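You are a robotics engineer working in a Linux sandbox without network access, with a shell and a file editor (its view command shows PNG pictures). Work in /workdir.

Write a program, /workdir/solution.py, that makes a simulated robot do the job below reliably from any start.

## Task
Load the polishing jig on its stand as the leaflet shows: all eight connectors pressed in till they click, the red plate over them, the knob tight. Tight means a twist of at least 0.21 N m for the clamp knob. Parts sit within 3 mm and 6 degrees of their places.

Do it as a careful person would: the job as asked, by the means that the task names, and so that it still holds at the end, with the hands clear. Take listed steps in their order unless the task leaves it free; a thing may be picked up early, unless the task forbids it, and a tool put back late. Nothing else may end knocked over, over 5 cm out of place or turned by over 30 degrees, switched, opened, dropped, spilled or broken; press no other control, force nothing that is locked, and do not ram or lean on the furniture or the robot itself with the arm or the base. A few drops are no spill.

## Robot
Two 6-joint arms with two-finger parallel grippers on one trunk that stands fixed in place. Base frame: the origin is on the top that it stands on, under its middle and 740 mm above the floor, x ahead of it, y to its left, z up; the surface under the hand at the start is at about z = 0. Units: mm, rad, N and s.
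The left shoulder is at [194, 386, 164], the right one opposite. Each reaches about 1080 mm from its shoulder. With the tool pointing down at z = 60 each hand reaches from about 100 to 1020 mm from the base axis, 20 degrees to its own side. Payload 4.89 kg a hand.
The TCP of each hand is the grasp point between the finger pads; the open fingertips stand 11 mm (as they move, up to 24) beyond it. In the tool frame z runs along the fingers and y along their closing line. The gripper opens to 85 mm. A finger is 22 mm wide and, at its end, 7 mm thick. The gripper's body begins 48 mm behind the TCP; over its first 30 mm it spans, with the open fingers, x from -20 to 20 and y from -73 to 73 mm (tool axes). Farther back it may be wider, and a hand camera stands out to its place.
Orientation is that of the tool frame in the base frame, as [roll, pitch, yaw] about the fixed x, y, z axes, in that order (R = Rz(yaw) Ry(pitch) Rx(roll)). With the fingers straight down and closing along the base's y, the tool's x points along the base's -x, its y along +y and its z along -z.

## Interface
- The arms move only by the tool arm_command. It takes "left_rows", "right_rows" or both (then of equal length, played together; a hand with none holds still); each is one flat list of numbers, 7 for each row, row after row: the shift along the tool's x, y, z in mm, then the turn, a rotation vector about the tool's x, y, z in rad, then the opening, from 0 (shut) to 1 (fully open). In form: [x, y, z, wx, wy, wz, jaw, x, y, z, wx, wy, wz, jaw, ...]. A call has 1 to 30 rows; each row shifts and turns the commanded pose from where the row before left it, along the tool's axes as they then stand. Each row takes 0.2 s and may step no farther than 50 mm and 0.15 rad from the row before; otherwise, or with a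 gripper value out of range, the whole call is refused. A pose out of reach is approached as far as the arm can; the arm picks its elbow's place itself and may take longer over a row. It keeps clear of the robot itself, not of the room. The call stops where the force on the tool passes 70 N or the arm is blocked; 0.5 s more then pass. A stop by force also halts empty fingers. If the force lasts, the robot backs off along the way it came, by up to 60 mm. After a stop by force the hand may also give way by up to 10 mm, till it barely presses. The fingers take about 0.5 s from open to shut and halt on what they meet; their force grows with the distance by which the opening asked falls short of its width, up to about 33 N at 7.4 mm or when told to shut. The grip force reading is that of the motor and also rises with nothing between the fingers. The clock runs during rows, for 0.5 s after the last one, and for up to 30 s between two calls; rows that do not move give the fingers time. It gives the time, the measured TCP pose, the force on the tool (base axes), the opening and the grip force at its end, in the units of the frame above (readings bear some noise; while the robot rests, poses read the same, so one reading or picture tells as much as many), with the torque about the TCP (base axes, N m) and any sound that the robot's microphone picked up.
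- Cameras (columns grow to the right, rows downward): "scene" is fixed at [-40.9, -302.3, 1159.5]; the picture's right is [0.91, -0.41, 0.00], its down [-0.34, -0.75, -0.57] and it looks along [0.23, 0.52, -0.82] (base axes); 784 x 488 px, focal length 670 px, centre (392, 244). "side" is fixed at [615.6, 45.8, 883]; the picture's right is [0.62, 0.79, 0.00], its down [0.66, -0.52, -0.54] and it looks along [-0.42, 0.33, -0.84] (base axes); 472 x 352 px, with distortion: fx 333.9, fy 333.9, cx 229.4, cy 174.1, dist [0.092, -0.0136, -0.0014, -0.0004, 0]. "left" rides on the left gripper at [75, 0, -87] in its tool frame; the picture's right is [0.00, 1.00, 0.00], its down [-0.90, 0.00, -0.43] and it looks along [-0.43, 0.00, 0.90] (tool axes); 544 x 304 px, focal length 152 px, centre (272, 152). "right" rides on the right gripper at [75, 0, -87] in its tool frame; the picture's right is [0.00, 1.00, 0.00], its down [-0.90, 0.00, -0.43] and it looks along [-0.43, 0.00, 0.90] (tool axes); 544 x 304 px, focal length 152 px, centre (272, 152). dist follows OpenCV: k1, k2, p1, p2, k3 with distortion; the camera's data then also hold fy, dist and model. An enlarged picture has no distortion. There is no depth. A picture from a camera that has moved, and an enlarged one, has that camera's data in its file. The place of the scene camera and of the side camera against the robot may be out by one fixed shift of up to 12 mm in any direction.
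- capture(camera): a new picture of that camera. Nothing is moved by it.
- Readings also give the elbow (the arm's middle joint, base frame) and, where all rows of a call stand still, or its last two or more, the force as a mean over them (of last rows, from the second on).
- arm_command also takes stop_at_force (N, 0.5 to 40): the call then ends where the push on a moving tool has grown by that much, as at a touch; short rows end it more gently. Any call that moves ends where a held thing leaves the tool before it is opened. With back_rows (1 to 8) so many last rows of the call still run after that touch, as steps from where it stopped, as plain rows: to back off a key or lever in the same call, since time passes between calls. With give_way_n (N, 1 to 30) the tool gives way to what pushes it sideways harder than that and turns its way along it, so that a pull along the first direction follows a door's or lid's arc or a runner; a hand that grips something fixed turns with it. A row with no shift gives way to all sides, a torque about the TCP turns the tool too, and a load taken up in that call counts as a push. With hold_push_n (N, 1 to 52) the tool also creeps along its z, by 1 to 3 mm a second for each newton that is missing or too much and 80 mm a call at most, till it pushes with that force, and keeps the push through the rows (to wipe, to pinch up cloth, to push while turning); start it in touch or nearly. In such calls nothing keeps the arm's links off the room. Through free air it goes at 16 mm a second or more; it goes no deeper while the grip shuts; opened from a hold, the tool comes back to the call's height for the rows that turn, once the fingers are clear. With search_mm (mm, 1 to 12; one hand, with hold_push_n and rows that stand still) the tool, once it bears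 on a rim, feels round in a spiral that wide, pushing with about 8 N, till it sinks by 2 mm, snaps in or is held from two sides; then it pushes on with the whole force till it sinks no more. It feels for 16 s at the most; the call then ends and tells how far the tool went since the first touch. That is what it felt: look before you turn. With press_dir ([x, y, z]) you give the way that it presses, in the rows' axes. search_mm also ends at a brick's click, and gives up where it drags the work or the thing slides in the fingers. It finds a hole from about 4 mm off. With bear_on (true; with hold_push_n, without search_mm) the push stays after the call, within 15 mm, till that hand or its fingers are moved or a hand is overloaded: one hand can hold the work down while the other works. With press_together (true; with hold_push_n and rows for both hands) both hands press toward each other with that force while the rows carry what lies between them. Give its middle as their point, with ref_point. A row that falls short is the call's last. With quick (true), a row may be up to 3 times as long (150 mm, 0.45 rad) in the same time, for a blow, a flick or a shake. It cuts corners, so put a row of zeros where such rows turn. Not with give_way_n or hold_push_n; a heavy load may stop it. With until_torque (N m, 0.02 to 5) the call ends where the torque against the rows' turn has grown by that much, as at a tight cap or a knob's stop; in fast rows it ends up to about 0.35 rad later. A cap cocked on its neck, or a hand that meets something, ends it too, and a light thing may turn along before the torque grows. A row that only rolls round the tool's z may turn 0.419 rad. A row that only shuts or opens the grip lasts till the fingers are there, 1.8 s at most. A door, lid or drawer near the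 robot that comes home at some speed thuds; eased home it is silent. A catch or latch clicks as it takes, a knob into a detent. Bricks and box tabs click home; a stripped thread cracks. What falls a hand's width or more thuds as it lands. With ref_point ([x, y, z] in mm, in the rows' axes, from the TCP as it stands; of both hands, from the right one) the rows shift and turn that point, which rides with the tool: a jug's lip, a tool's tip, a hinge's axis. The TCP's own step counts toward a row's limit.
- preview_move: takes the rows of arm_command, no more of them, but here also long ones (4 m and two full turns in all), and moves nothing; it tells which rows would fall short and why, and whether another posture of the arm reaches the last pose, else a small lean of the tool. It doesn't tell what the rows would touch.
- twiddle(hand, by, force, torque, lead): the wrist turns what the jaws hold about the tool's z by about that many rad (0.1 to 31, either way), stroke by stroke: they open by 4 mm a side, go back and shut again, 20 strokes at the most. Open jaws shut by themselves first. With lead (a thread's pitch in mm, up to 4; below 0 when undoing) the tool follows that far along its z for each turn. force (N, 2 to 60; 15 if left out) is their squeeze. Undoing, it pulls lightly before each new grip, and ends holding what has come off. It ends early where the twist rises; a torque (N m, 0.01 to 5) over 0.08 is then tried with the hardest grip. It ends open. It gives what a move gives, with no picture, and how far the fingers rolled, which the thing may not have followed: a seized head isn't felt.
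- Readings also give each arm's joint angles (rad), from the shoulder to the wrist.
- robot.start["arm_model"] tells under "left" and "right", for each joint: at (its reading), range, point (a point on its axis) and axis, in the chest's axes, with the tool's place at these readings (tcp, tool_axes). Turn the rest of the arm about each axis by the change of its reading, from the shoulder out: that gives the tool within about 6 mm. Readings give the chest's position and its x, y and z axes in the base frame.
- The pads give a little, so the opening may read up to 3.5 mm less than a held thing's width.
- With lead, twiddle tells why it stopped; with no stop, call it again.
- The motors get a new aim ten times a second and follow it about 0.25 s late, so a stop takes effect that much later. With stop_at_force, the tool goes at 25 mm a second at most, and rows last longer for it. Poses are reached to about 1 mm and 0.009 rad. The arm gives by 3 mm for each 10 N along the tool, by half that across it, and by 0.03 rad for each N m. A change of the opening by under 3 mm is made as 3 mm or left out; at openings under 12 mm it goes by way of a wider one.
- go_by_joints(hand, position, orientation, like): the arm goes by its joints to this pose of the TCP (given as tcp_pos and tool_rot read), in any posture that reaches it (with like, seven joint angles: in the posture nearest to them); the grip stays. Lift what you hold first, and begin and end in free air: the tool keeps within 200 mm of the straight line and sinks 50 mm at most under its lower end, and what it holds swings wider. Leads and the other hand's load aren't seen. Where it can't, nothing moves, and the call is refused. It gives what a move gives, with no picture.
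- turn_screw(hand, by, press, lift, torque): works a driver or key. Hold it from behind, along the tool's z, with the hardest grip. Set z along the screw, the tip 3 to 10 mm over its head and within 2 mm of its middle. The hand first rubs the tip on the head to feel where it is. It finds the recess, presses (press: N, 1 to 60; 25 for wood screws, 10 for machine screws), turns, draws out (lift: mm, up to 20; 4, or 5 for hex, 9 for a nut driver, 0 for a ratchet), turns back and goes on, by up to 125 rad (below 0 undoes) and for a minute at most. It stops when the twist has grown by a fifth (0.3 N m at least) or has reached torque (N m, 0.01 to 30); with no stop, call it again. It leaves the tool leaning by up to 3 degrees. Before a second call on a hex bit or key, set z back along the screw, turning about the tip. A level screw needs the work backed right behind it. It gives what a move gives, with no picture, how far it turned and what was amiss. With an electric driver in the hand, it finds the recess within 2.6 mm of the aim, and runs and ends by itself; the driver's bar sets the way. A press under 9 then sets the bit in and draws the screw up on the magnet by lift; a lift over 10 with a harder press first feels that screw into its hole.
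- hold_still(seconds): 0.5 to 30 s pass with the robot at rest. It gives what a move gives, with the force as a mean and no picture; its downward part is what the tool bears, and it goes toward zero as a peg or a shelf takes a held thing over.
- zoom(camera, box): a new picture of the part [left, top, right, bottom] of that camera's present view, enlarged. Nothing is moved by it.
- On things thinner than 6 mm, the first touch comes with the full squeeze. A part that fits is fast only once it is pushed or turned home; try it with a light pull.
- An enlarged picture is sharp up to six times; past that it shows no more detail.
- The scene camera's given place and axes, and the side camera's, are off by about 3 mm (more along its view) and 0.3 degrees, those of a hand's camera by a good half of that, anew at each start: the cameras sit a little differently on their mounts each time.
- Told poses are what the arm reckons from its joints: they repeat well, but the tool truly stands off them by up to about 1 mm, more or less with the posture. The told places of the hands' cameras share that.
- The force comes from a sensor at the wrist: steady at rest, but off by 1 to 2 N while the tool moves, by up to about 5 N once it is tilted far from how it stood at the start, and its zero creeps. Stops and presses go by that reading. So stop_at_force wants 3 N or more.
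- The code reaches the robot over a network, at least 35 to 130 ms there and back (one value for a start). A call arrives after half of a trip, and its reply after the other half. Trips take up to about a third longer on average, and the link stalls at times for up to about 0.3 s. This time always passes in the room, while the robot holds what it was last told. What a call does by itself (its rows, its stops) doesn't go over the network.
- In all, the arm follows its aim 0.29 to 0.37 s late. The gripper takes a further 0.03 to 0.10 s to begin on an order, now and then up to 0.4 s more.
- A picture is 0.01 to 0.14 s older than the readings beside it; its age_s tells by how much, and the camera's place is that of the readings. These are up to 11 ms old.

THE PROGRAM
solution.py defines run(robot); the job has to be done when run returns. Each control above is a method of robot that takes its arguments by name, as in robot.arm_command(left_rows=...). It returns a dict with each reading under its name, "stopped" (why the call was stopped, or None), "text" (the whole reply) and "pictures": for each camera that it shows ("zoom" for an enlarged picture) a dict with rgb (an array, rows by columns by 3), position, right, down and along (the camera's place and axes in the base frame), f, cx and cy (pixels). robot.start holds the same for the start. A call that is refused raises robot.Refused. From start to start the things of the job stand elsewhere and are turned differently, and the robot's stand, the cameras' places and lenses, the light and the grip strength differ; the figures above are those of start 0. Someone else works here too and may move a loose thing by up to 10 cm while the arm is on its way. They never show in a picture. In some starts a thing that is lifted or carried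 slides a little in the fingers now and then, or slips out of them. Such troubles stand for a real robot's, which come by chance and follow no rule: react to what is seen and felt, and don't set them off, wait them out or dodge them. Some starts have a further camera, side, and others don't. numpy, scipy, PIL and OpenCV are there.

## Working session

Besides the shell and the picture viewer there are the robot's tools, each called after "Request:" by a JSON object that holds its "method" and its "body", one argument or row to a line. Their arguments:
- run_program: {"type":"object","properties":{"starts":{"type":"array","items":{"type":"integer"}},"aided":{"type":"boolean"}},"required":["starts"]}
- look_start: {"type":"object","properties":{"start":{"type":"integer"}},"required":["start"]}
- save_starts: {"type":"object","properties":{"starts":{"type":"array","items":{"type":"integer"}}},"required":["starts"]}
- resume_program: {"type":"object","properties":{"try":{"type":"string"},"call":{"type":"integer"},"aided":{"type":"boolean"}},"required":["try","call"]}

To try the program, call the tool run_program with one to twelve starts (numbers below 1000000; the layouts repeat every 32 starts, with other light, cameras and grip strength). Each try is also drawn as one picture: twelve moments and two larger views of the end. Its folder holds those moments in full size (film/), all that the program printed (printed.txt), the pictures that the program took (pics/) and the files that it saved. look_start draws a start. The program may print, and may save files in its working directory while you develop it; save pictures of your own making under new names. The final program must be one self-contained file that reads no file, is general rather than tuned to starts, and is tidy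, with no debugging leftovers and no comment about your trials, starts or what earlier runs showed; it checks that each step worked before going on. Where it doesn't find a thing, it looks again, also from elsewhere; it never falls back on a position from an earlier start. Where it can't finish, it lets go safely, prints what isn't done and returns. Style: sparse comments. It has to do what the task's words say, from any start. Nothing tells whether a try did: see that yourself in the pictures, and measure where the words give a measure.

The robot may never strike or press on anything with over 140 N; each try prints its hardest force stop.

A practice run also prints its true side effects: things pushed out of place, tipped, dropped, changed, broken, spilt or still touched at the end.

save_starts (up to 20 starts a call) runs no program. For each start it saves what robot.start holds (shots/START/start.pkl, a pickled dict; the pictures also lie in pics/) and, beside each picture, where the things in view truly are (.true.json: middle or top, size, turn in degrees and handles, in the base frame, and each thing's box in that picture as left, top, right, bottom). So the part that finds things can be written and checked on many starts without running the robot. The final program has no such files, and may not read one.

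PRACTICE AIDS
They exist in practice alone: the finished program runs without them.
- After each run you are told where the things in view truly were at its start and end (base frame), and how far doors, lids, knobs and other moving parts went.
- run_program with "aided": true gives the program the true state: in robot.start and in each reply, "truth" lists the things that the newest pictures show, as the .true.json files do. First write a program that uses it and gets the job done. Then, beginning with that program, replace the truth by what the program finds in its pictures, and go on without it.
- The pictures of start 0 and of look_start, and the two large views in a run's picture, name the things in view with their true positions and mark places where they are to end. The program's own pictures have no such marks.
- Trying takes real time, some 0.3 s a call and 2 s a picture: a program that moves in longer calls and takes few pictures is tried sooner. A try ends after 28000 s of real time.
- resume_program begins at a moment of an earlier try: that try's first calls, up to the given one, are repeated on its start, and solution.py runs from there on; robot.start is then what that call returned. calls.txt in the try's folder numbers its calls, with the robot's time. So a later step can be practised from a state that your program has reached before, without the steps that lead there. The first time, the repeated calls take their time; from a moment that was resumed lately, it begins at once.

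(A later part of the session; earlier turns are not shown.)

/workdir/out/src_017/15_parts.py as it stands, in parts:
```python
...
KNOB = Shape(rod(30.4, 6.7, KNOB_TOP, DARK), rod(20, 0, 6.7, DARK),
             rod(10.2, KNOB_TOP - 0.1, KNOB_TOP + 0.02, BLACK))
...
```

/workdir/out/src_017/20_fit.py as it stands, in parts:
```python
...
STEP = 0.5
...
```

Request:
{"method": "run_program", "body": {
  "starts": [0,1,11,12,2,5,6,3,4,7],
  "aided": true
}}

```text
start 0: the program ran to its end; ended at 2164 s after 1605 calls; force stops 0; side effects: none; picture: runs/018_start0/film.png
truly, at the start (base frame, mm): eight-port jig middle [283.0, 603.0, 34.0], turned -42.0 degrees; hold-down plate middle [423.0, 372.0, 11.0], turned -179.0 degrees; clamp knob middle [434.0, 262.0, 10.0], turned -81.0 degrees; unpolished connector middle [132.0, 268.0, 44.0], turned -70.0 degrees; unpolished connector middle [142.0, 240.0, 44.0], turned -70.0 degrees; unpolished connector middle [153.0, 212.0, 44.0], turned -70.0 degrees; unpolished connector middle [163.0, 184.0, 44.0], turned -70.0 degrees; unpolished connector middle [177.0, 285.0, 44.0], turned -70.0 degrees; unpolished connector middle [187.0, 256.0, 44.0], turned -70.0 degrees; unpolished connector middle [198.0, 228.0, 44.0], turned -70.0 degrees; unpolished connector middle [208.0, 200.0, 44.0], turned -70.0 degrees; leaflet middle [613.0, 309.0, 133.0], turned -89.0 degrees; clamp bar middle [420.0, -225.0, 10.0], turned -89.0 degrees; plug saddle middle [340.0, -225.0, 18.0], turned -92.0 degrees; connector holder middle [170.0, 234.0, 13.0], turned -70.0 degrees; plug saddle middle [255.0, -225.0, 18.0], turned -88.0 degrees
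truly, at the end (base frame, mm): eight-port jig middle [300.0, 320.0, 56.0], turned -90.0 degrees; hold-down plate middle [423.0, 372.0, 11.0], turned -179.0 degrees; clamp knob middle [434.0, 262.0, 10.0], turned -81.0 degrees; unpolished connector middle [132.0, 268.0, 44.0], turned -70.0 degrees; unpolished connector middle [142.0, 240.0, 44.0], turned -70.0 degrees; unpolished connector middle [153.0, 212.0, 44.0], turned -70.0 degrees; unpolished connector middle [244.0, 96.0, 4.0], turned -135.0 degrees; unpolished connector middle [177.0, 285.0, 44.0], turned -70.0 degrees; unpolished connector middle [187.0, 256.0, 44.0], turned -70.0 degrees; unpolished connector middle [198.0, 228.0, 44.0], turned -70.0 degrees; unpolished connector middle [208.0, 200.0, 44.0], turned -70.0 degrees; leaflet middle [619.0, -470.0, 133.0], turned -90.0 degrees; connector holder middle [170.0, 234.0, 13.0], turned -70.0 degrees; clamp bar middle [420.0, -225.0, 10.0], turned -89.0 degrees; plug saddle middle [340.0, -225.0, 18.0], turned -92.0 degrees; plug saddle middle [255.0, -225.0, 18.0], turned -88.0 degrees
Stopped, as a dropped connector can't be stood up. Not done: all eight connectors pressed in, the red plate over them, the knob tight.

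start 1: the program ran to its end; ended at 1325 s after 998 calls; force stops 0; side effects: none; picture: runs/018_start1/film.png
truly, at the start (base frame, mm): eight-port jig middle [194.0, 74.0, 34.0], turned -111.0 degrees; hold-down plate middle [443.0, -192.0, 11.0], turned 173.0 degrees; clamp knob middle [293.0, -190.0, 10.0], turned -109.0 degrees; unpolished connector middle [256.0, -250.0, 44.0], turned -98.0 degrees; unpolished connector middle [252.0, -279.0, 44.0], turned -98.0 degrees; unpolished connector middle [248.0, -309.0, 44.0], turned -98.0 degrees; unpolished connector middle [244.0, -339.0, 44.0], turned -98.0 degrees; unpolished connector middle [304.0, -256.0, 44.0], turned -98.0 degrees; unpolished connector middle [300.0, -286.0, 44.0], turned -98.0 degrees; unpolished connector middle [296.0, -316.0, 44.0], turned -98.0 degrees; unpolished connector middle [291.0, -346.0, 44.0], turned -98.0 degrees; leaflet middle [624.0, -79.0, 133.0], turned -89.0 degrees; clamp bar middle [420.0, -625.0, 10.0], turned -89.0 degrees; plug saddle middle [340.0, -625.0, 18.0], turned -92.0 degrees; plug saddle middle [255.0, -625.0, 18.0], turned -88.0 degrees; leaflet middle [618.0, -870.0, 133.0], turned -90.0 degrees
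truly, at the end (base frame, mm): eight-port jig middle [300.0, -80.0, 56.0], turned -91.0 degrees; hold-down plate middle [300.0, -80.0, 66.0], turned 180.0 degrees; clamp knob middle [300.0, -80.0, 87.0], turned 174.0 degrees; unpolished connector middle [300.0, -120.0, 58.0], turned -91.0 degrees; unpolished connector middle [271.0, -108.0, 58.0], turned -91.0 degrees; unpolished connector middle [300.0, -40.0, 59.0], turned -90.0 degrees; unpolished connector middle [272.0, -52.0, 58.0], turned 90.0 degrees; unpolished connector middle [328.0, -109.0, 58.0], turned -90.0 degrees; unpolished connector middle [340.0, -80.0, 58.0], turned -90.0 degrees; unpolished connector middle [260.0, -80.0, 58.0], turned 90.0 degrees; unpolished connector middle [329.0, -52.0, 58.0], turned 90.0 degrees; connector holder middle [274.0, -298.0, 13.0], turned -98.0 degrees; leaflet middle [624.0, -79.0, 133.0], turned -89.0 degrees
The jig is loaded and its knob is tight.

start 11: the program ran to its end; ended at 1958 s after 1575 calls; force stops 0; side effects: none; picture: runs/018_start11/film.png
truly, at the start (base frame, mm): eight-port jig middle [340.0, 725.0, 34.0], turned 1.0 degrees; hold-down plate middle [134.0, 695.0, 11.0], turned -28.0 degrees; clamp knob middle [349.0, 282.0, 10.0], turned 88.0 degrees; unpolished connector middle [203.0, 378.0, 44.0], turned -99.0 degrees; unpolished connector middle [199.0, 349.0, 44.0], turned -99.0 degrees; unpolished connector middle [194.0, 319.0, 44.0], turned -99.0 degrees; unpolished connector middle [189.0, 290.0, 44.0], turned -99.0 degrees; unpolished connector middle [251.0, 371.0, 44.0], turned -99.0 degrees; unpolished connector middle [246.0, 341.0, 44.0], turned -99.0 degrees; unpolished connector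 middle [241.0, 312.0, 44.0], turned -99.0 degrees; unpolished connector middle [237.0, 282.0, 44.0], turned -99.0 degrees; clamp bar middle [370.0, 25.0, 10.0], turned -89.0 degrees; plug saddle middle [290.0, 25.0, 18.0], turned -92.0 degrees; leaflet middle [569.0, -220.0, 133.0], turned -90.0 degrees; plug saddle middle [205.0, 25.0, 18.0], turned -88.0 degrees; connector holder middle [220.0, 330.0, 13.0], turned -99.0 degrees
truly, at the end (base frame, mm): eight-port jig middle [251.0, 570.0, 56.0], turned 90.0 degrees; hold-down plate middle [134.0, 695.0, 11.0], turned -28.0 degrees; clamp knob middle [349.0, 282.0, 10.0], turned 88.0 degrees; unpolished connector middle [203.0, 378.0, 44.0], turned -99.0 degrees; unpolished connector middle [199.0, 349.0, 44.0], turned -99.0 degrees; unpolished connector middle [194.0, 319.0, 44.0], turned -99.0 degrees; unpolished connector middle [189.0, 290.0, 44.0], turned -99.0 degrees; unpolished connector middle [251.0, 371.0, 44.0], turned -99.0 degrees; unpolished connector middle [246.0, 341.0, 44.0], turned -99.0 degrees; unpolished connector middle [-15.0, 735.0, 4.0], turned 45.0 degrees; unpolished connector middle [237.0, 282.0, 44.0], turned -99.0 degrees; orange field plug middle [352.0, -390.0, 14.0], turned -88.0 degrees; fixture base middle [250.0, -220.0, 57.0], turned -90.0 degrees; leaflet middle [569.0, -220.0, 133.0], turned -90.0 degrees; blue field plug middle [232.0, -389.0, 14.0], turned -87.0 degrees; plug saddle middle [290.0, 25.0, 18.0], turned -92.0 degrees
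Stopped, as a dropped connector can't be stood up. Not done: all eight connectors pressed in, the red plate over them, the knob tight.

start 12: the program ran to its end; ended at 1348 s after 1295 calls; force stops 0; side effects: none; picture: runs/018_start12/film.png
truly, at the start (base frame, mm): eight-port jig middle [168.0, 638.0, 34.0], turned 67.0 degrees; hold-down plate middle [343.0, 596.0, 11.0], turned -79.0 degrees; clamp knob middle [298.0, 268.0, 10.0], turned 160.0 degrees; unpolished connector middle [172.0, 310.0, 44.0], turned -112.0 degrees; unpolished connector middle [161.0, 282.0, 44.0], turned -112.0 degrees; unpolished connector middle [149.0, 255.0, 44.0], turned -112.0 degrees; unpolished connector middle [138.0, 227.0, 44.0], turned -112.0 degrees; unpolished connector middle [216.0, 292.0, 44.0], turned -112.0 degrees; unpolished connector middle [205.0, 264.0, 44.0], turned -112.0 degrees; unpolished connector middle [194.0, 237.0, 44.0], turned -112.0 degrees; unpolished connector middle [183.0, 209.0, 44.0], turned -112.0 degrees; plug saddle middle [340.0, -125.0, 18.0], turned -92.0 degrees; clamp bar middle [420.0, -125.0, 10.0], turned -89.0 degrees; plug saddle middle [255.0, -125.0, 18.0], turned -88.0 degrees; connector holder middle [177.0, 259.0, 13.0], turned -112.0 degrees
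truly, at the end (base frame, mm): eight-port jig middle [300.0, 420.0, 56.0], turned 89.0 degrees; hold-down plate middle [300.0, 420.0, 66.0], turned -91.0 degrees; clamp knob middle [300.0, 420.0, 87.0], turned 172.0 degrees; unpolished connector middle [340.0, 419.0, 58.0], turned -91.0 degrees; unpolished connector middle [328.0, 391.0, 58.0], turned -90.0 degrees; unpolished connector middle [329.0, 448.0, 58.0], turned -91.0 degrees; unpolished connector middle [300.0, 380.0, 58.0], turned -90.0 degrees; unpolished connector middle [272.0, 392.0, 58.0], turned -91.0 degrees; unpolished connector middle [300.0, 460.0, 58.0], turned 89.0 degrees; unpolished connector middle [260.0, 420.0, 58.0], turned -91.0 degrees; unpolished connector middle [272.0, 448.0, 58.0], turned -91.0 degrees; connector holder middle [177.0, 259.0, 13.0], turned -112.0 degrees; fixture base middle [300.0, -370.0, 57.0], turned -90.0 degrees; leaflet middle [639.0, 460.0, 133.0], turned -83.0 degrees; plug saddle middle [340.0, -125.0, 18.0], turned -92.0 degrees; plug saddle middle [255.0, -125.0, 18.0], turned -88.0 degrees
The jig is loaded and its knob is tight.

start 2: the program ran to its end; ended at 214 s after 216 calls; force stops 0; side effects: none; picture: runs/018_start2/film.png
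truly, at the start (base frame, mm): eight-port jig middle [134.0, 728.0, 34.0], turned 86.0 degrees; hold-down plate middle [325.0, 661.0, 11.0], turned 36.0 degrees; clamp knob middle [397.0, 436.0, 10.0], turned 55.0 degrees; unpolished connector middle [313.0, 325.0, 44.0], turned -72.0 degrees; unpolished connector middle [322.0, 296.0, 44.0], turned -72.0 degrees; unpolished connector middle [331.0, 268.0, 44.0], turned -72.0 degrees; unpolished connector middle [341.0, 239.0, 44.0], turned -72.0 degrees; unpolished connector middle [358.0, 340.0, 44.0], turned -72.0 degrees; unpolished connector middle [368.0, 311.0, 44.0], turned -72.0 degrees; unpolished connector middle [377.0, 283.0, 44.0], turned -72.0 degrees; unpolished connector middle [386.0, 254.0, 44.0], turned -72.0 degrees; clamp bar middle [370.0, -75.0, 10.0], turned -89.0 degrees; plug saddle middle [290.0, -75.0, 18.0], turned -92.0 degrees; plug saddle middle [205.0, -75.0, 18.0], turned -88.0 degrees; connector holder middle [349.0, 289.0, 13.0], turned -72.0 degrees; leaflet middle [572.0, 497.0, 133.0], turned -91.0 degrees
truly, at the end (base frame, mm): eight-port jig middle [213.0, 605.0, 48.0], turned -153.0 degrees; hold-down plate middle [325.0, 661.0, 11.0], turned 36.0 degrees; clamp knob middle [397.0, 436.0, 10.0], turned 55.0 degrees; unpolished connector middle [313.0, 325.0, 44.0], turned -72.0 degrees; unpolished connector middle [322.0, 296.0, 44.0], turned -72.0 degrees; unpolished connector middle [331.0, 268.0, 44.0], turned -72.0 degrees; unpolished connector middle [341.0, 239.0, 44.0], turned -72.0 degrees; unpolished connector middle [358.0, 340.0, 44.0], turned -72.0 degrees; unpolished connector middle [368.0, 311.0, 44.0], turned -72.0 degrees; unpolished connector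 middle [377.0, 283.0, 44.0], turned -72.0 degrees; unpolished connector middle [386.0, 254.0, 44.0], turned -72.0 degrees; leaflet middle [572.0, 497.0, 133.0], turned -91.0 degrees; fixture base middle [250.0, -320.0, 57.0], turned -90.0 degrees; leaflet middle [569.0, -320.0, 133.0], turned -90.0 degrees; orange field plug middle [352.0, -490.0, 14.0], turned -88.0 degrees; plug saddle middle [290.0, -75.0, 18.0], turned -92.0 degrees
Stopped, as the jig can't be found. Not done: the jig on its stand, all eight connectors pressed in, the red plate over them, the knob tight.

start 5: the program ran to its end; ended at 999 s after 1303 calls; force stops 0; side effects: none; picture: runs/018_start5/film.png
truly, at the start (base frame, mm): eight-port jig middle [226.0, 643.0, 34.0], turned -21.0 degrees; hold-down plate middle [378.0, 643.0, 11.0], turned -76.0 degrees; clamp knob middle [407.0, 264.0, 10.0], turned 133.0 degrees; unpolished connector middle [278.0, 313.0, 44.0], turned -83.0 degrees; unpolished connector middle [281.0, 283.0, 44.0], turned -83.0 degrees; unpolished connector middle [284.0, 253.0, 44.0], turned -83.0 degrees; unpolished connector middle [288.0, 224.0, 44.0], turned -83.0 degrees; unpolished connector middle [325.0, 318.0, 44.0], turned -83.0 degrees; unpolished connector middle [329.0, 289.0, 44.0], turned -83.0 degrees; unpolished connector middle [332.0, 259.0, 44.0], turned -83.0 degrees; unpolished connector middle [336.0, 229.0, 44.0], turned -83.0 degrees; clamp bar middle [370.0, -75.0, 10.0], turned -89.0 degrees; plug saddle middle [290.0, -75.0, 18.0], turned -92.0 degrees; plug saddle middle [205.0, -75.0, 18.0], turned -88.0 degrees; leaflet middle [569.0, -320.0, 133.0], turned -90.0 degrees; connector holder middle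 [307.0, 271.0, 13.0], turned -83.0 degrees
truly, at the end (base frame, mm): eight-port jig middle [250.0, 470.0, 56.0], turned 90.0 degrees; hold-down plate middle [378.0, 643.0, 11.0], turned -76.0 degrees; clamp knob middle [407.0, 264.0, 10.0], turned 133.0 degrees; unpolished connector middle [250.0, 729.0, 5.0], turned -90.0 degrees; unpolished connector middle [278.0, 442.0, 58.0], turned 90.0 degrees; unpolished connector middle [251.0, 511.0, 58.0], turned -90.0 degrees; unpolished connector middle [290.0, 470.0, 59.0], turned -90.0 degrees; unpolished connector middle [250.0, 430.0, 58.0], turned 90.0 degrees; unpolished connector middle [222.0, 498.0, 58.0], turned 90.0 degrees; unpolished connector middle [221.0, 442.0, 59.0], turned 90.0 degrees; unpolished connector middle [210.0, 470.0, 59.0], turned 90.0 degrees; leaflet middle [557.0, 474.0, 133.0], turned -91.0 degrees; fixture base middle [250.0, -320.0, 57.0], turned -90.0 degrees; leaflet middle [569.0, -320.0, 133.0], turned -90.0 degrees; connector holder middle [307.0, 271.0, 13.0], turned -83.0 degrees; orange field plug middle [352.0, -490.0, 14.0], turned -88.0 degrees
Stopped, as no connector can be brought to a free port. Not done: all eight connectors pressed in, the red plate over them, the knob tight.

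start 6: the program ran to its end; ended at 607 s after 524 calls; force stops 0; side effects: none; picture: runs/018_start6/film.png
truly, at the start (base frame, mm): eight-port jig middle [99.0, 830.0, 34.0], turned -119.0 degrees; hold-down plate middle [279.0, 792.0, 11.0], turned -40.0 degrees; clamp knob middle [281.0, 671.0, 10.0], turned 88.0 degrees; unpolished connector middle [309.0, 383.0, 44.0], turned -117.0 degrees; unpolished connector middle [295.0, 356.0, 44.0], turned -117.0 degrees; unpolished connector middle [282.0, 330.0, 44.0], turned -117.0 degrees; unpolished connector middle [268.0, 303.0, 44.0], turned -117.0 degrees; unpolished connector middle [352.0, 362.0, 44.0], turned -117.0 degrees; unpolished connector middle [338.0, 335.0, 44.0], turned -117.0 degrees; unpolished connector middle [325.0, 308.0, 44.0], turned -117.0 degrees; unpolished connector middle [311.0, 281.0, 44.0], turned -117.0 degrees; clamp bar middle [370.0, 25.0, 10.0], turned -89.0 degrees; leaflet middle [569.0, -220.0, 133.0], turned -90.0 degrees; plug saddle middle [290.0, 25.0, 18.0], turned -92.0 degrees; plug saddle middle [205.0, 25.0, 18.0], turned -88.0 degrees; fixture base middle [250.0, -220.0, 57.0], turned -90.0 degrees
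truly, at the end (base frame, mm): eight-port jig middle [250.0, 570.0, 56.0], turned -90.0 degrees; hold-down plate middle [279.0, 792.0, 11.0], turned -40.0 degrees; clamp knob middle [281.0, 671.0, 10.0], turned 88.0 degrees; unpolished connector middle [210.0, 570.0, 58.0], turned -90.0 degrees; unpolished connector middle [250.0, 611.0, 58.0], turned -90.0 degrees; unpolished connector middle [222.0, 599.0, 58.0], turned 90.0 degrees; unpolished connector middle [264.0, 486.0, 19.0], turned -90.0 degrees; unpolished connector middle [250.0, 531.0, 58.0], turned -90.0 degrees; unpolished connector middle [278.0, 543.0, 58.0], turned -90.0 degrees; unpolished connector middle [290.0, 571.0, 58.0], turned -91.0 degrees; unpolished connector middle [221.0, 542.0, 58.0], turned 90.0 degrees; orange field plug middle [352.0, -390.0, 14.0], turned -88.0 degrees; fixture base middle [250.0, -220.0, 57.0], turned -90.0 degrees; leaflet middle [569.0, -220.0, 133.0], turned -90.0 degrees; blue field plug middle [232.0, -389.0, 14.0], turned -87.0 degrees; leaflet middle [554.0, 467.0, 133.0], turned -94.0 degrees
Stopped, as no connector can be brought to a free port. Not done: all eight connectors pressed in, the red plate over them, the knob tight.

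start 3: the program ran to its end; ended at 2646 s after 2114 calls; force stops 0; side effects: none; picture: runs/018_start3/film.png
truly, at the start (base frame, mm): eight-port jig middle [228.0, 702.0, 34.0], turned 64.0 degrees; hold-down plate middle [374.0, 670.0, 11.0], turned -83.0 degrees; clamp knob middle [299.0, 577.0, 10.0], turned 7.0 degrees; unpolished connector middle [317.0, 285.0, 44.0], turned -122.0 degrees; unpolished connector middle [301.0, 260.0, 44.0], turned -122.0 degrees; unpolished connector middle [285.0, 234.0, 44.0], turned -122.0 degrees; unpolished connector middle [269.0, 209.0, 44.0], turned -122.0 degrees; unpolished connector middle [357.0, 259.0, 44.0], turned -122.0 degrees; unpolished connector middle [341.0, 234.0, 44.0], turned -122.0 degrees; unpolished connector middle [325.0, 209.0, 44.0], turned -122.0 degrees; unpolished connector middle [309.0, 183.0, 44.0], turned -122.0 degrees; clamp bar middle [370.0, -75.0, 10.0], turned -89.0 degrees; plug saddle middle [290.0, -75.0, 18.0], turned -92.0 degrees; connector holder middle [313.0, 234.0, 13.0], turned -122.0 degrees; plug saddle middle [205.0, -75.0, 18.0], turned -88.0 degrees; leaflet middle [569.0, -320.0, 133.0], turned -90.0 degrees
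truly, at the end (base frame, mm): eight-port jig middle [250.0, 470.0, 56.0], turned -91.0 degrees; hold-down plate middle [250.0, 470.0, 67.0], turned 44.0 degrees; clamp knob middle [250.0, 470.0, 88.0], turned 92.0 degrees; unpolished connector middle [251.0, 510.0, 58.0], turned 89.0 degrees; unpolished connector middle [290.0, 469.0, 58.0], turned -91.0 degrees; unpolished connector middle [279.0, 498.0, 58.0], turned -90.0 degrees; unpolished connector middle [250.0, 430.0, 58.0], turned 90.0 degrees; unpolished connector middle [278.0, 441.0, 58.0], turned 89.0 degrees; unpolished connector middle [222.0, 498.0, 58.0], turned 90.0 degrees; unpolished connector middle [222.0, 442.0, 58.0], turned 90.0 degrees; unpolished connector middle [210.0, 470.0, 59.0], turned 90.0 degrees; connector holder middle [313.0, 234.0, 13.0], turned -122.0 degrees; fixture base middle [250.0, -320.0, 57.0], turned -90.0 degrees; leaflet middle [566.0, 494.0, 133.0], turned -92.0 degrees; leaflet middle [569.0, -320.0, 133.0], turned -90.0 degrees; orange field plug middle [352.0, -490.0, 14.0], turned -88.0 degrees
The jig is loaded and its knob is tight.

start 4: the program ran to its end; ended at 658 s after 582 calls; force stops 0; side effects: none; picture: runs/018_start4/film.png
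truly, at the start (base frame, mm): eight-port jig middle [83.0, -99.0, 34.0], turned -125.0 degrees; hold-down plate middle [76.0, 109.0, 11.0], turned 130.0 degrees; clamp knob middle [296.0, -160.0, 10.0], turned 68.0 degrees; unpolished connector middle [207.0, -345.0, 44.0], turned -65.0 degrees; unpolished connector middle [219.0, -373.0, 44.0], turned -65.0 degrees; unpolished connector middle [232.0, -400.0, 44.0], turned -65.0 degrees; unpolished connector middle [244.0, -427.0, 44.0], turned -65.0 degrees; unpolished connector middle [250.0, -325.0, 44.0], turned -65.0 degrees; unpolished connector middle [263.0, -353.0, 44.0], turned -65.0 degrees; unpolished connector middle [275.0, -380.0, 44.0], turned -65.0 degrees; unpolished connector middle [288.0, -407.0, 44.0], turned -65.0 degrees; leaflet middle [418.0, -30.0, 133.0], turned -47.0 degrees; leaflet middle [570.0, 344.0, 133.0], turned 135.0 degrees
truly, at the end (base frame, mm): eight-port jig middle [199.0, -198.0, 56.0], turned 135.0 degrees; hold-down plate middle [199.0, -198.0, 69.0], turned -1.0 degrees; clamp knob middle [296.0, -160.0, 10.0], turned 68.0 degrees; unpolished connector middle [200.0, -156.0, 62.0], turned 135.0 degrees; unpolished connector middle [158.0, -198.0, 58.0], turned -45.0 degrees; unpolished connector middle [170.0, -170.0, 59.0], turned -45.0 degrees; unpolished connector middle [239.0, -198.0, 58.0], turned 135.0 degrees; unpolished connector middle [227.0, -226.0, 58.0], turned -45.0 degrees; unpolished connector middle [199.0, -238.0, 58.0], turned -45.0 degrees; unpolished connector middle [227.0, -170.0, 58.0], turned 135.0 degrees; unpolished connector middle [170.0, -226.0, 58.0], turned -45.0 degrees; connector holder middle [247.0, -376.0, 13.0], turned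 -65.0 degrees; leaflet middle [418.0, -30.0, 133.0], turned -47.0 degrees; slack spool middle [491.0, 732.0, 9.0], turned 135.0 degrees
Stopped, as the plate can't be found. Not done: the red plate over them, the knob tight.

start 7: the program ran to its end; ended at 786 s after 3010 calls; force stops 0; side effects: none; picture: runs/018_start7/film.png
truly, at the start (base frame, mm): eight-port jig middle [153.0, 672.0, 34.0], turned 146.0 degrees; hold-down plate middle [428.0, 507.0, 11.0], turned 58.0 degrees; clamp knob middle [199.0, 389.0, 10.0], turned -151.0 degrees; unpolished connector middle [207.0, 284.0, 44.0], turned -86.0 degrees; unpolished connector middle [210.0, 254.0, 44.0], turned -86.0 degrees; unpolished connector middle [212.0, 224.0, 44.0], turned -86.0 degrees; unpolished connector middle [214.0, 194.0, 44.0], turned -86.0 degrees; unpolished connector middle [255.0, 287.0, 44.0], turned -86.0 degrees; unpolished connector middle [258.0, 257.0, 44.0], turned -86.0 degrees; unpolished connector middle [260.0, 228.0, 44.0], turned -86.0 degrees; unpolished connector middle [262.0, 198.0, 44.0], turned -86.0 degrees; clamp bar middle [420.0, -125.0, 10.0], turned -89.0 degrees; plug saddle middle [340.0, -125.0, 18.0], turned -92.0 degrees; plug saddle middle [255.0, -125.0, 18.0], turned -88.0 degrees
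truly, at the end (base frame, mm): eight-port jig middle [300.0, 420.0, 56.0], turned 90.0 degrees; hold-down plate middle [300.0, 420.0, 67.0], turned 46.0 degrees; clamp knob middle [199.0, 389.0, 10.0], turned -151.0 degrees; unpolished connector middle [328.0, 392.0, 58.0], turned 90.0 degrees; unpolished connector middle [340.0, 420.0, 58.0], turned 90.0 degrees; unpolished connector middle [301.0, 461.0, 58.0], turned 90.0 degrees; unpolished connector middle [272.0, 392.0, 59.0], turned -90.0 degrees; unpolished connector middle [329.0, 449.0, 58.0], turned -90.0 degrees; unpolished connector middle [300.0, 380.0, 59.0], turned 90.0 degrees; unpolished connector middle [260.0, 420.0, 59.0], turned 90.0 degrees; unpolished connector middle [272.0, 449.0, 58.0], turned -90.0 degrees; fixture base middle [300.0, -370.0, 57.0], turned -90.0 degrees; plug saddle middle [340.0, -125.0, 18.0], turned -92.0 degrees; plug saddle middle [255.0, -125.0, 18.0], turned -88.0 degrees; clamp bar middle [420.0, -125.0, 10.0], turned -89.0 degrees; leaflet middle [619.0, -370.0, 133.0], turned -90.0 degrees
Stopped, as neither arm can bring the knob to its place. Not done: the knob tight.
```

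```bash
cd /workdir; cat tools/lg; cat > tools/ev <<'EOF'
#!/bin/bash
# ev RUN [from to]: the events of a run
grep -n -E '^(STEP|SETBACK|STRAY|PLAN|KNOB|  (gripped|set down|stray again|pushed|pressed|in hand))' /workdir/runs/$1/log.txt | cut -c1-190 | sed -n "${2:-1},${3:-9999}p"
EOF
chmod +x tools/ev; tools/ev 018_start0 5 45
```

```text
#!/bin/bash
# lg RUN: the log without readings and routine lines
grep -v '^\. ' /workdir/runs/$1*/log.txt | grep -v "FOUND\|preview\|out of reach\|STEP\|{'heard': 'snap'}\|twist\|undo" | cut -c1-${2:-150}
39:STEP load_jig 52.0
45:PLAN left None 7 -> None 7 hold 0 lean 0.0 cost 0.0 0.0
58:  gripped 17.3 [0.3 0.0 43.9 y104.8 t0.1]
63:  in hand jig 11 [0.05 0.12 0.14 -0.08 -0.27 1.10] 0.88 330 true [0.84 -0.15 2.16] yaw -1 tilt 0
74:  pressed 0.0 0.0 left [0.69 -0.05 0.41] []
80:STEP load_connector 106.5
86:PLAN left 0 0 -> 2 0 hold 0 lean 0.0 cost 0.01 0.17
96:  gripped 8.2 [0.3 0.0 41.1 y0.1 t0.1]
101:SETBACK load_connector let go on purpose
103:STEP load_connector 140.2
131:STRAY [236.3 246.4 11.8 y65.4 t87.8] sc 0.87 n 2360 settled [236.3 246.4 12.0 y155.1 t87.8] true [-0.25 -0.80 -0.95] yaw 90 tilt 90
134:PLAN left None 1 -> None 1 hold 105 lean -0.0 cost 0.67 0.6
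138:  stray again 27 [237.6 246.6 12.0 y154.1 t87.8] sc 0.63 n 106 true [-1.34 -0.54 -0.95] yaw -89 tilt 90
146:  gripped stray 6.8 [-0.60 0.33 0.94 -0.00 -0.00 -0.00]
153:  set down [-0.11 0.09 0.65 0.00 -0.00 0.00]
164:STRAY [360.7 500.7 4.6 y135.5 t88.6] sc 0.88 n 2193 settled [360.7 500.7 4.8 y-134.5 t88.6] true [0.00 -1.34 -0.14] yaw -90 tilt 90
165:STEP load_connector 242.0
168:PLAN left None 1 -> None 1 hold 45 lean -0.0 cost 0.61 0.6
172:  stray again 32 [360.4 501.5 4.8 y-135.4 t88.6] sc 0.68 n 87 true [0.05 -1.81 -0.14] yaw -89 tilt 90
180:  gripped stray 8.8 [-0.13 -0.32 0.33 0.00 0.00 0.00]
187:  set down [-0.23 -0.17 -0.25 0.00 -0.00 0.00]
199:STRAY [226.1 114.8 5.3 y44.9 t88.9] sc 0.90 n 2196 settled [226.1 114.8 4.7 y134.9 t88.9] true [-1.45 -0.30 -0.15] yaw -90 tilt 90
200:STEP load_connector 310.1
203:PLAN left None 1 -> None 1 hold 105 lean -0.0 cost 0.61 0.6
207:  stray again 37 [225.2 114.1 4.7 y135.8 t88.9] sc 0.55 n 117 true [-0.94 0.13 -0.15] yaw 89 tilt 90
215:  gripped stray 7.1 [-0.61 -0.06 0.56 -0.00 -0.00 0.00]
223:  set down [-0.31 0.09 -1.75 -0.00 -0.00 0.00]
234:STRAY [360.1 501.2 5.4 y135.0 t88.5] sc 0.88 n 2194 settled [360.1 501.2 4.8 y-135.0 t88.5] true [-0.54 -0.64 -0.13] yaw -90 tilt 90
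235:STEP load_connector 378.9
238:PLAN left None 1 -> None 1 hold 45 lean -0.0 cost 0.61 0.6
242:  stray again 42 [359.9 502.0 4.8 y-135.9 t88.5] sc 0.68 n 87 true [-0.65 -1.08 -0.13] yaw -89 tilt 90
250:  gripped stray 8.8 [0.07 -0.43 0.63 -0.01 0.00 -0.00]
257:  set down [-0.23 0.33 -0.45 -0.00 -0.00 0.00]
268:STRAY [225.8 115.5 5.1 y44.9 t88.9] sc 0.89 n 2160 settled [225.8 115.5 4.7 y134.9 t88.9] true [-1.16 -0.05 -0.15] yaw -90 tilt 90
269:STEP load_connector 443.0
272:PLAN left None 1 -> None 1 hold 105 lean -0.0 cost 0.61 0.6
276:  stray again 47 [224.9 114.9 4.7 y135.7 t88.9] sc 0.56 n 117 true [-0.58 0.28 -0.15] yaw 89 tilt 90
284:  gripped stray 7.1 [-0.67 -0.00 0.57 0.00 0.00 -0.00]
291:  set down [0.09 0.09 -1.45 0.00 -0.00 0.01]
302:STRAY [360.3 500.9 4.8 y134.9 t88.5] sc 0.88 n 2182 settled [360.3 500.9 4.8 y-135.1 t88.5] true [-0.78 -1.34 -0.14] yaw -90 tilt 90
303:STEP load_connector 511.4
```

```bash
cd /workdir && for s in 1 12 3 5 6; do echo == $s; tools/ev 018_start$s | grep -E 'SETBACK|STRAY|stray|set down|KNOB|PLAN.*None.*None' | cut -c1-150 | head -24; done
```

```text
== 1
21:PLAN right None 13 -> None 13 hold 2 lean -0.1 cost 0.07 0.07
77:SETBACK load_connector let go on purpose
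114:STRAY [264.0 -316.9 20.7 y174.4 t89.1] sc 0.91 n 2287 settled [264.0 -316.9 20.5 y-95.6 t89.1] true [0.31 -0.47 -0.11] yaw 90 tilt 90
117:PLAN right None 0 -> None 0 hold 4 lean 0.0 cost 1.25 0.9
121:  stray again 26 [264.8 -316.9 20.5 y-95.8 t89.1] sc 0.84 n 77 true [-0.59 -0.45 -0.11] yaw 90 tilt 90
128:  gripped stray 54.7 [-0.38 0.10 0.20 -0.00 0.00 -0.00]
135:  set down [-0.05 -0.15 -1.49 0.01 -0.00 0.01]
148:STRAY [419.1 65.7 6.3 y-134.4 t88.2] sc 0.91 n 2032 settled [419.1 65.7 5.0 y-44.5 t88.2] true [0.56 -1.00 -0.12] yaw 89 tilt 90
161:PLAN left None 0 -> None 1 hold 19 lean 1.1 cost 0.26 0.55
169:  stray again 32 [419.0 64.0 5.0 y-45.3 t88.2] sc 0.56 n 93 true [0.34 0.45 -0.12] yaw -90 tilt 90
176:  gripped stray 8.8 [0.14 -0.13 -1.50 -0.00 -0.00 -0.00]
183:  set down [-0.17 -0.20 -2.94 -0.00 -0.01 0.00]
195:STRAY [225.8 159.2 0.2 y89.7 t0.4] sc 0.89 n 985 settled [225.9 159.2 0.0 y89.7 t0.0] true [0.11 0.82 0.50] yaw 0 tilt 0
201:  stray again 36 [226.2 159.7 0.0 y90.1 t0.0] sc 0.66 n 89 true [-0.20 0.28 0.50] yaw -0 tilt 0
416:SETBACK load_connector let go on purpose
449:STRAY [348.3 -66.5 36.8 y-74.9 t88.0] sc 0.90 n 2257 settled [348.3 -66.5 34.9 y-85.2 t88.0] true [-0.01 -0.89 1.03] yaw 7 tilt 90
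452:PLAN right None 1 -> None 1 hold 135 lean -0.0 cost 0.71 0.6
456:  stray again 65 [348.3 -65.6 34.9 y-85.7 t88.0] sc 0.79 n 87 true [-0.17 -1.82 1.03] yaw 8 tilt 90
464:  gripped stray 6.5 [-0.51 -0.28 0.53 -0.00 -0.00 0.00]
471:  set down [-0.18 -0.18 -1.75 -0.00 0.00 0.00]
482:STRAY [118.6 -180.8 6.7 y177.5 t88.5] sc 0.91 n 1942 settled [118.6 -180.8 4.9 y-134.6 t88.5] true [1.12 0.23 0.87] yaw -0 tilt 90
486:PLAN right None 1 -> None 1 hold 105 lean -0.0 cost 0.62 0.6
490:  stray again 70 [120.6 -179.4 4.9 y-134.5 t88.5] sc 0.97 n 87 true [-0.87 -1.20 0.87] yaw -0 tilt 90
498:  gripped stray 7.2 [-0.13 -0.26 0.05 0.00 0.00 0.00]
== 12
19:PLAN left None 4 -> None 4 hold 0 lean 0.0 cost 0.04 0.02
76:SETBACK load_connector let go on purpose
107:STRAY [239.9 312.6 -0.1 y75.8 t0.4] sc 0.88 n 917 settled [239.8 312.6 0.0 y75.8 t0.0] true [-0.81 -0.59 0.50] yaw -4 tilt 0
618:  stray again 25 [238.6 312.6 0.0 y73.6 t0.0] sc 0.63 n 54 true [0.37 -0.55 0.50] yaw -2 tilt 0
832:SETBACK load_connector let go on purpose
863:STRAY [325.1 427.2 35.5 y103.1 t72.4] sc 0.88 n 2468 settled [325.1 427.2 34.4 y-90.4 t72.4] true [-0.89 -0.01 0.25] yaw 0 tilt 71
866:PLAN left None 0 -> None 0 hold 127 lean -0.25 cost 0.73 0.8
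870:  stray again 52 [324.1 428.4 34.4 y-90.1 t72.4] sc 0.99 n 83 true [-0.03 -1.21 0.25] yaw 0 tilt 71
878:  gripped stray 4.7 [0.09 -0.14 -0.40 0.00 -0.00 -0.00]
885:SETBACK load_connector the connector slipped out of the fingers
915:STRAY [446.8 259.3 4.9 y-51.1 t89.1] sc 0.90 n 2227 settled [446.8 259.3 4.6 y6.0 t89.1] true [-1.46 0.57 0.84] yaw -0 tilt 90
918:PLAN left None 0 -> None 1 hold 22 lean 1.2 cost 0.2 0.6
922:  stray again 64 [446.5 259.7 4.6 y6.1 t89.1] sc 0.95 n 74 true [-1.12 0.18 0.84] yaw -0 tilt 90
930:  gripped stray 8.2 [-0.41 -0.73 0.08 -0.01 0.00 0.01]
936:SETBACK load_connector the left arm was held up
982:STRAY [448.3 258.4 5.1 y-46.2 t88.8] sc 0.91 n 2225 settled [448.3 258.4 4.7 y6.4 t88.8] true [-1.93 -0.29 0.85] yaw -0 tilt 90
985:PLAN left None 0 -> None 1 hold 22 lean 1.2 cost 0.2 0.6
989:  stray again 76 [447.9 258.6 4.7 y6.2 t88.8] sc 0.95 n 74 true [-1.55 -0.64 0.85] yaw -0 tilt 90
997:  gripped stray 8.2 [-0.22 0.15 -0.44 -0.00 0.00 0.01]
1003:  set down [3.03 -1.10 -2.30 -0.00 -0.01 -0.00]
1014:STRAY [360.0 163.4 0.3 y3.1 t0.2] sc 0.89 n 916 settled [360.0 163.3 0.0 y3.1 t0.0] true [-0.96 0.67 0.50] yaw -3 tilt 0
1019:  stray again 80 [359.5 163.9 0.0 y-0.0 t0.0] sc 0.89 n 63 true [-0.55 0.13 0.50] yaw 0 tilt 0
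1116:PLAN left None 15 -> None 9 hold 0 lean 0.0 cost 0.0 0.01
1166:PLAN left None 12 -> None 8 hold 0 lean 0.0 cost 0.0 0.01
== 3
22:PLAN left None 8 -> None 20 hold 2 lean -0.1 cost 0.07 0.1
262:PLAN left None 6 -> None 6 hold 1 lean 0.1 cost 0.09 0.09
484:PLAN left None 1 -> None 1 hold 0 lean 0.0 cost 0.02 0.02
498:SETBACK load_connector a connector doesn't click
526:STRAY [268.0 534.4 35.4 y57.4 t42.2] sc 0.89 n 1202 settled [268.0 534.4 33.5 y-90.3 t42.2] true [-16.9 -4.91 4.11] yaw 0 tilt 1
529:PLAN left None 0 -> None 1 hold 13 lean 0.85 cost 0.06 0.43
533:  stray again 47 [267.5 534.7 33.5 y-93.3 t42.2] sc 0.33 n 95 true [-15.4 -5.27 4.11] yaw 3 tilt 1
540:  gripped stray 0.0 [0.24 0.23 -2.49 0.00 -0.00 0.01]
544:SETBACK load_connector the fingers missed the dropped connector
572:STRAY [268.2 534.1 35.4 y-9.0 t41.7] sc 0.90 n 1189 settled [268.2 534.1 33.5 y-90.8 t41.7] true [-17.0 -4.86 3.98] yaw 1 tilt 1
575:PLAN left None 0 -> None 1 hold 13 lean 0.85 cost 0.07 0.43
579:  stray again 58 [267.7 534.1 33.5 y-93.7 t41.7] sc 0.29 n 95 true [-15.5 -4.88 3.98] yaw 4 tilt 1
586:  gripped stray 0.0 [1.02 0.53 -3.38 0.00 -0.00 -0.00]
590:SETBACK load_connector the fingers missed the dropped connector
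618:STRAY [268.1 535.4 34.1 y54.4 t48.9] sc 0.90 n 1264 settled [268.1 535.4 32.2 y-93.1 t48.9] true [-3.98 -4.71 -16.3] yaw 81 tilt 90
621:PLAN left None 0 -> None 1 hold 16 lean 1.0 cost 0.08 0.5
625:  stray again 69 [267.8 535.8 32.2 y-95.0 t48.9] sc 0.26 n 89 true [-2.99 -5.13 -16.3] yaw 83 tilt 90
632:  gripped stray 0.0 [0.52 0.23 -2.28 -0.00 -0.01 -0.00]
636:SETBACK load_connector the fingers missed the dropped connector
664:STRAY [268.2 535.2 34.4 y54.0 t48.3] sc 0.90 n 1234 settled [268.2 535.2 32.2 y-93.0 t48.3] true [-4.13 -4.72 -16.5] yaw 81 tilt 90
667:PLAN left None 0 -> None 1 hold 16 lean 1.0 cost 0.08 0.5
671:  stray again 80 [267.5 535.4 32.2 y-95.3 t48.3] sc 0.30 n 89 true [-14.6 -4.00 7.53] yaw 5 tilt 1
678:  gripped stray 0.0 [0.19 0.03 -2.07 -0.00 -0.00 -0.00]
682:SETBACK load_connector the fingers missed the dropped connector
== 5
22:PLAN left None 8 -> None 20 hold 2 lean -0.1 cost 0.08 0.1
39:SETBACK load_jig the fingers missed the jig
47:PLAN left None 7 -> None 19 hold 2 lean -0.1 cost 0.05 0.1
107:SETBACK load_connector let go on purpose
137:STRAY [241.9 344.2 4.1 y-108.9 t89.6] sc 0.91 n 2597 settled [241.9 344.2 4.4 y-18.9 t89.6] true [-0.90 -0.13 -0.18] yaw 90 tilt 90
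140:PLAN left None 1 -> None 1 hold 78 lean -0.25 cost 0.76 0.73
144:  stray again 28 [241.8 344.6 4.4 y-18.1 t89.6] sc 0.55 n 114 true [-0.71 -0.17 -0.18] yaw 89 tilt 90
152:  gripped stray 9.2 [-0.37 -0.19 -0.81 -0.00 -0.00 -0.01]
159:  set down [0.00 0.57 -2.71 -0.00 -0.00 -0.00]
168:STRAY [255.2 708.6 7.8 y179.7 t89.9] sc 0.92 n 1350 settled [255.2 708.6 4.2 y-90.3 t89.9] true [-0.33 -0.09 -0.20] yaw -90 tilt 90
649:PLAN left None 1 -> None 1 hold 75 lean -0.0 cost 0.6 0.63
653:  stray again 36 [254.2 709.0 4.2 y-91.0 t89.9] sc 0.62 n 91 true [0.35 -0.52 -0.20] yaw -89 tilt 90
661:  gripped stray 9.2 [0.04 -0.25 -0.38 0.00 -0.01 0.01]
668:  set down [-0.30 -0.70 -2.15 -0.01 -0.00 0.00]
677:STRAY [197.8 650.0 6.3 y-89.8 t88.9] sc 0.92 n 1564 settled [197.8 650.0 4.7 y0.2 t88.9] true [-0.29 -0.92 -0.15] yaw 90 tilt 90
681:PLAN left None 0 -> None 0 hold 63 lean 0.25 cost 0.73 0.73
685:  stray again 40 [197.5 648.9 4.7 y-0.7 t88.9] sc 0.61 n 77 true [-0.05 -0.23 -0.15] yaw -89 tilt 90
692:  gripped stray 9.2 [0.13 0.86 -2.00 0.00 -0.00 0.00]
699:  set down [-0.14 -0.06 -3.11 -0.00 0.00 -0.00]
710:STRAY [110.0 195.1 5.2 y-134.4 t88.8] sc 0.91 n 2358 settled [110.0 195.1 4.7 y-44.4 t88.8] true [-1.36 0.65 -0.15] yaw 89 tilt 90
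714:PLAN left None 0 -> None 0 hold 63 lean 0.25 cost 0.71 0.73
718:  stray again 45 [111.0 195.4 4.7 y-43.6 t88.8] sc 0.53 n 96 true [-2.13 0.66 -0.15] yaw 89 tilt 90
725:  gripped stray 8.8 [-0.47 -0.42 -2.05 0.00 -0.00 0.00]
732:  set down [0.40 -0.17 -2.91 0.01 0.00 0.01]
== 6
19:PLAN left None 15 -> None 15 hold 0 lean 0.0 cost 0.0 0.02
155:SETBACK load_connector let go on purpose
185:STRAY [312.2 429.8 0.5 y6.2 t0.4] sc 0.83 n 861 settled [312.2 429.7 0.0 y6.2 t0.0] true [-0.22 -0.69 0.50] yaw -5 tilt 0
190:  stray again 28 [311.4 429.2 0.0 y2.2 t0.0] sc 0.90 n 63 true [0.55 -0.21 0.50] yaw -1 tilt 0
324:SETBACK load_connector let go on purpose
354:STRAY [267.9 508.9 35.4 y-4.9 t52.3] sc 0.82 n 1832 settled [267.9 508.9 36.4 y79.3 t52.3] true [0.09 -1.53 -0.61] yaw 11 tilt 129
```

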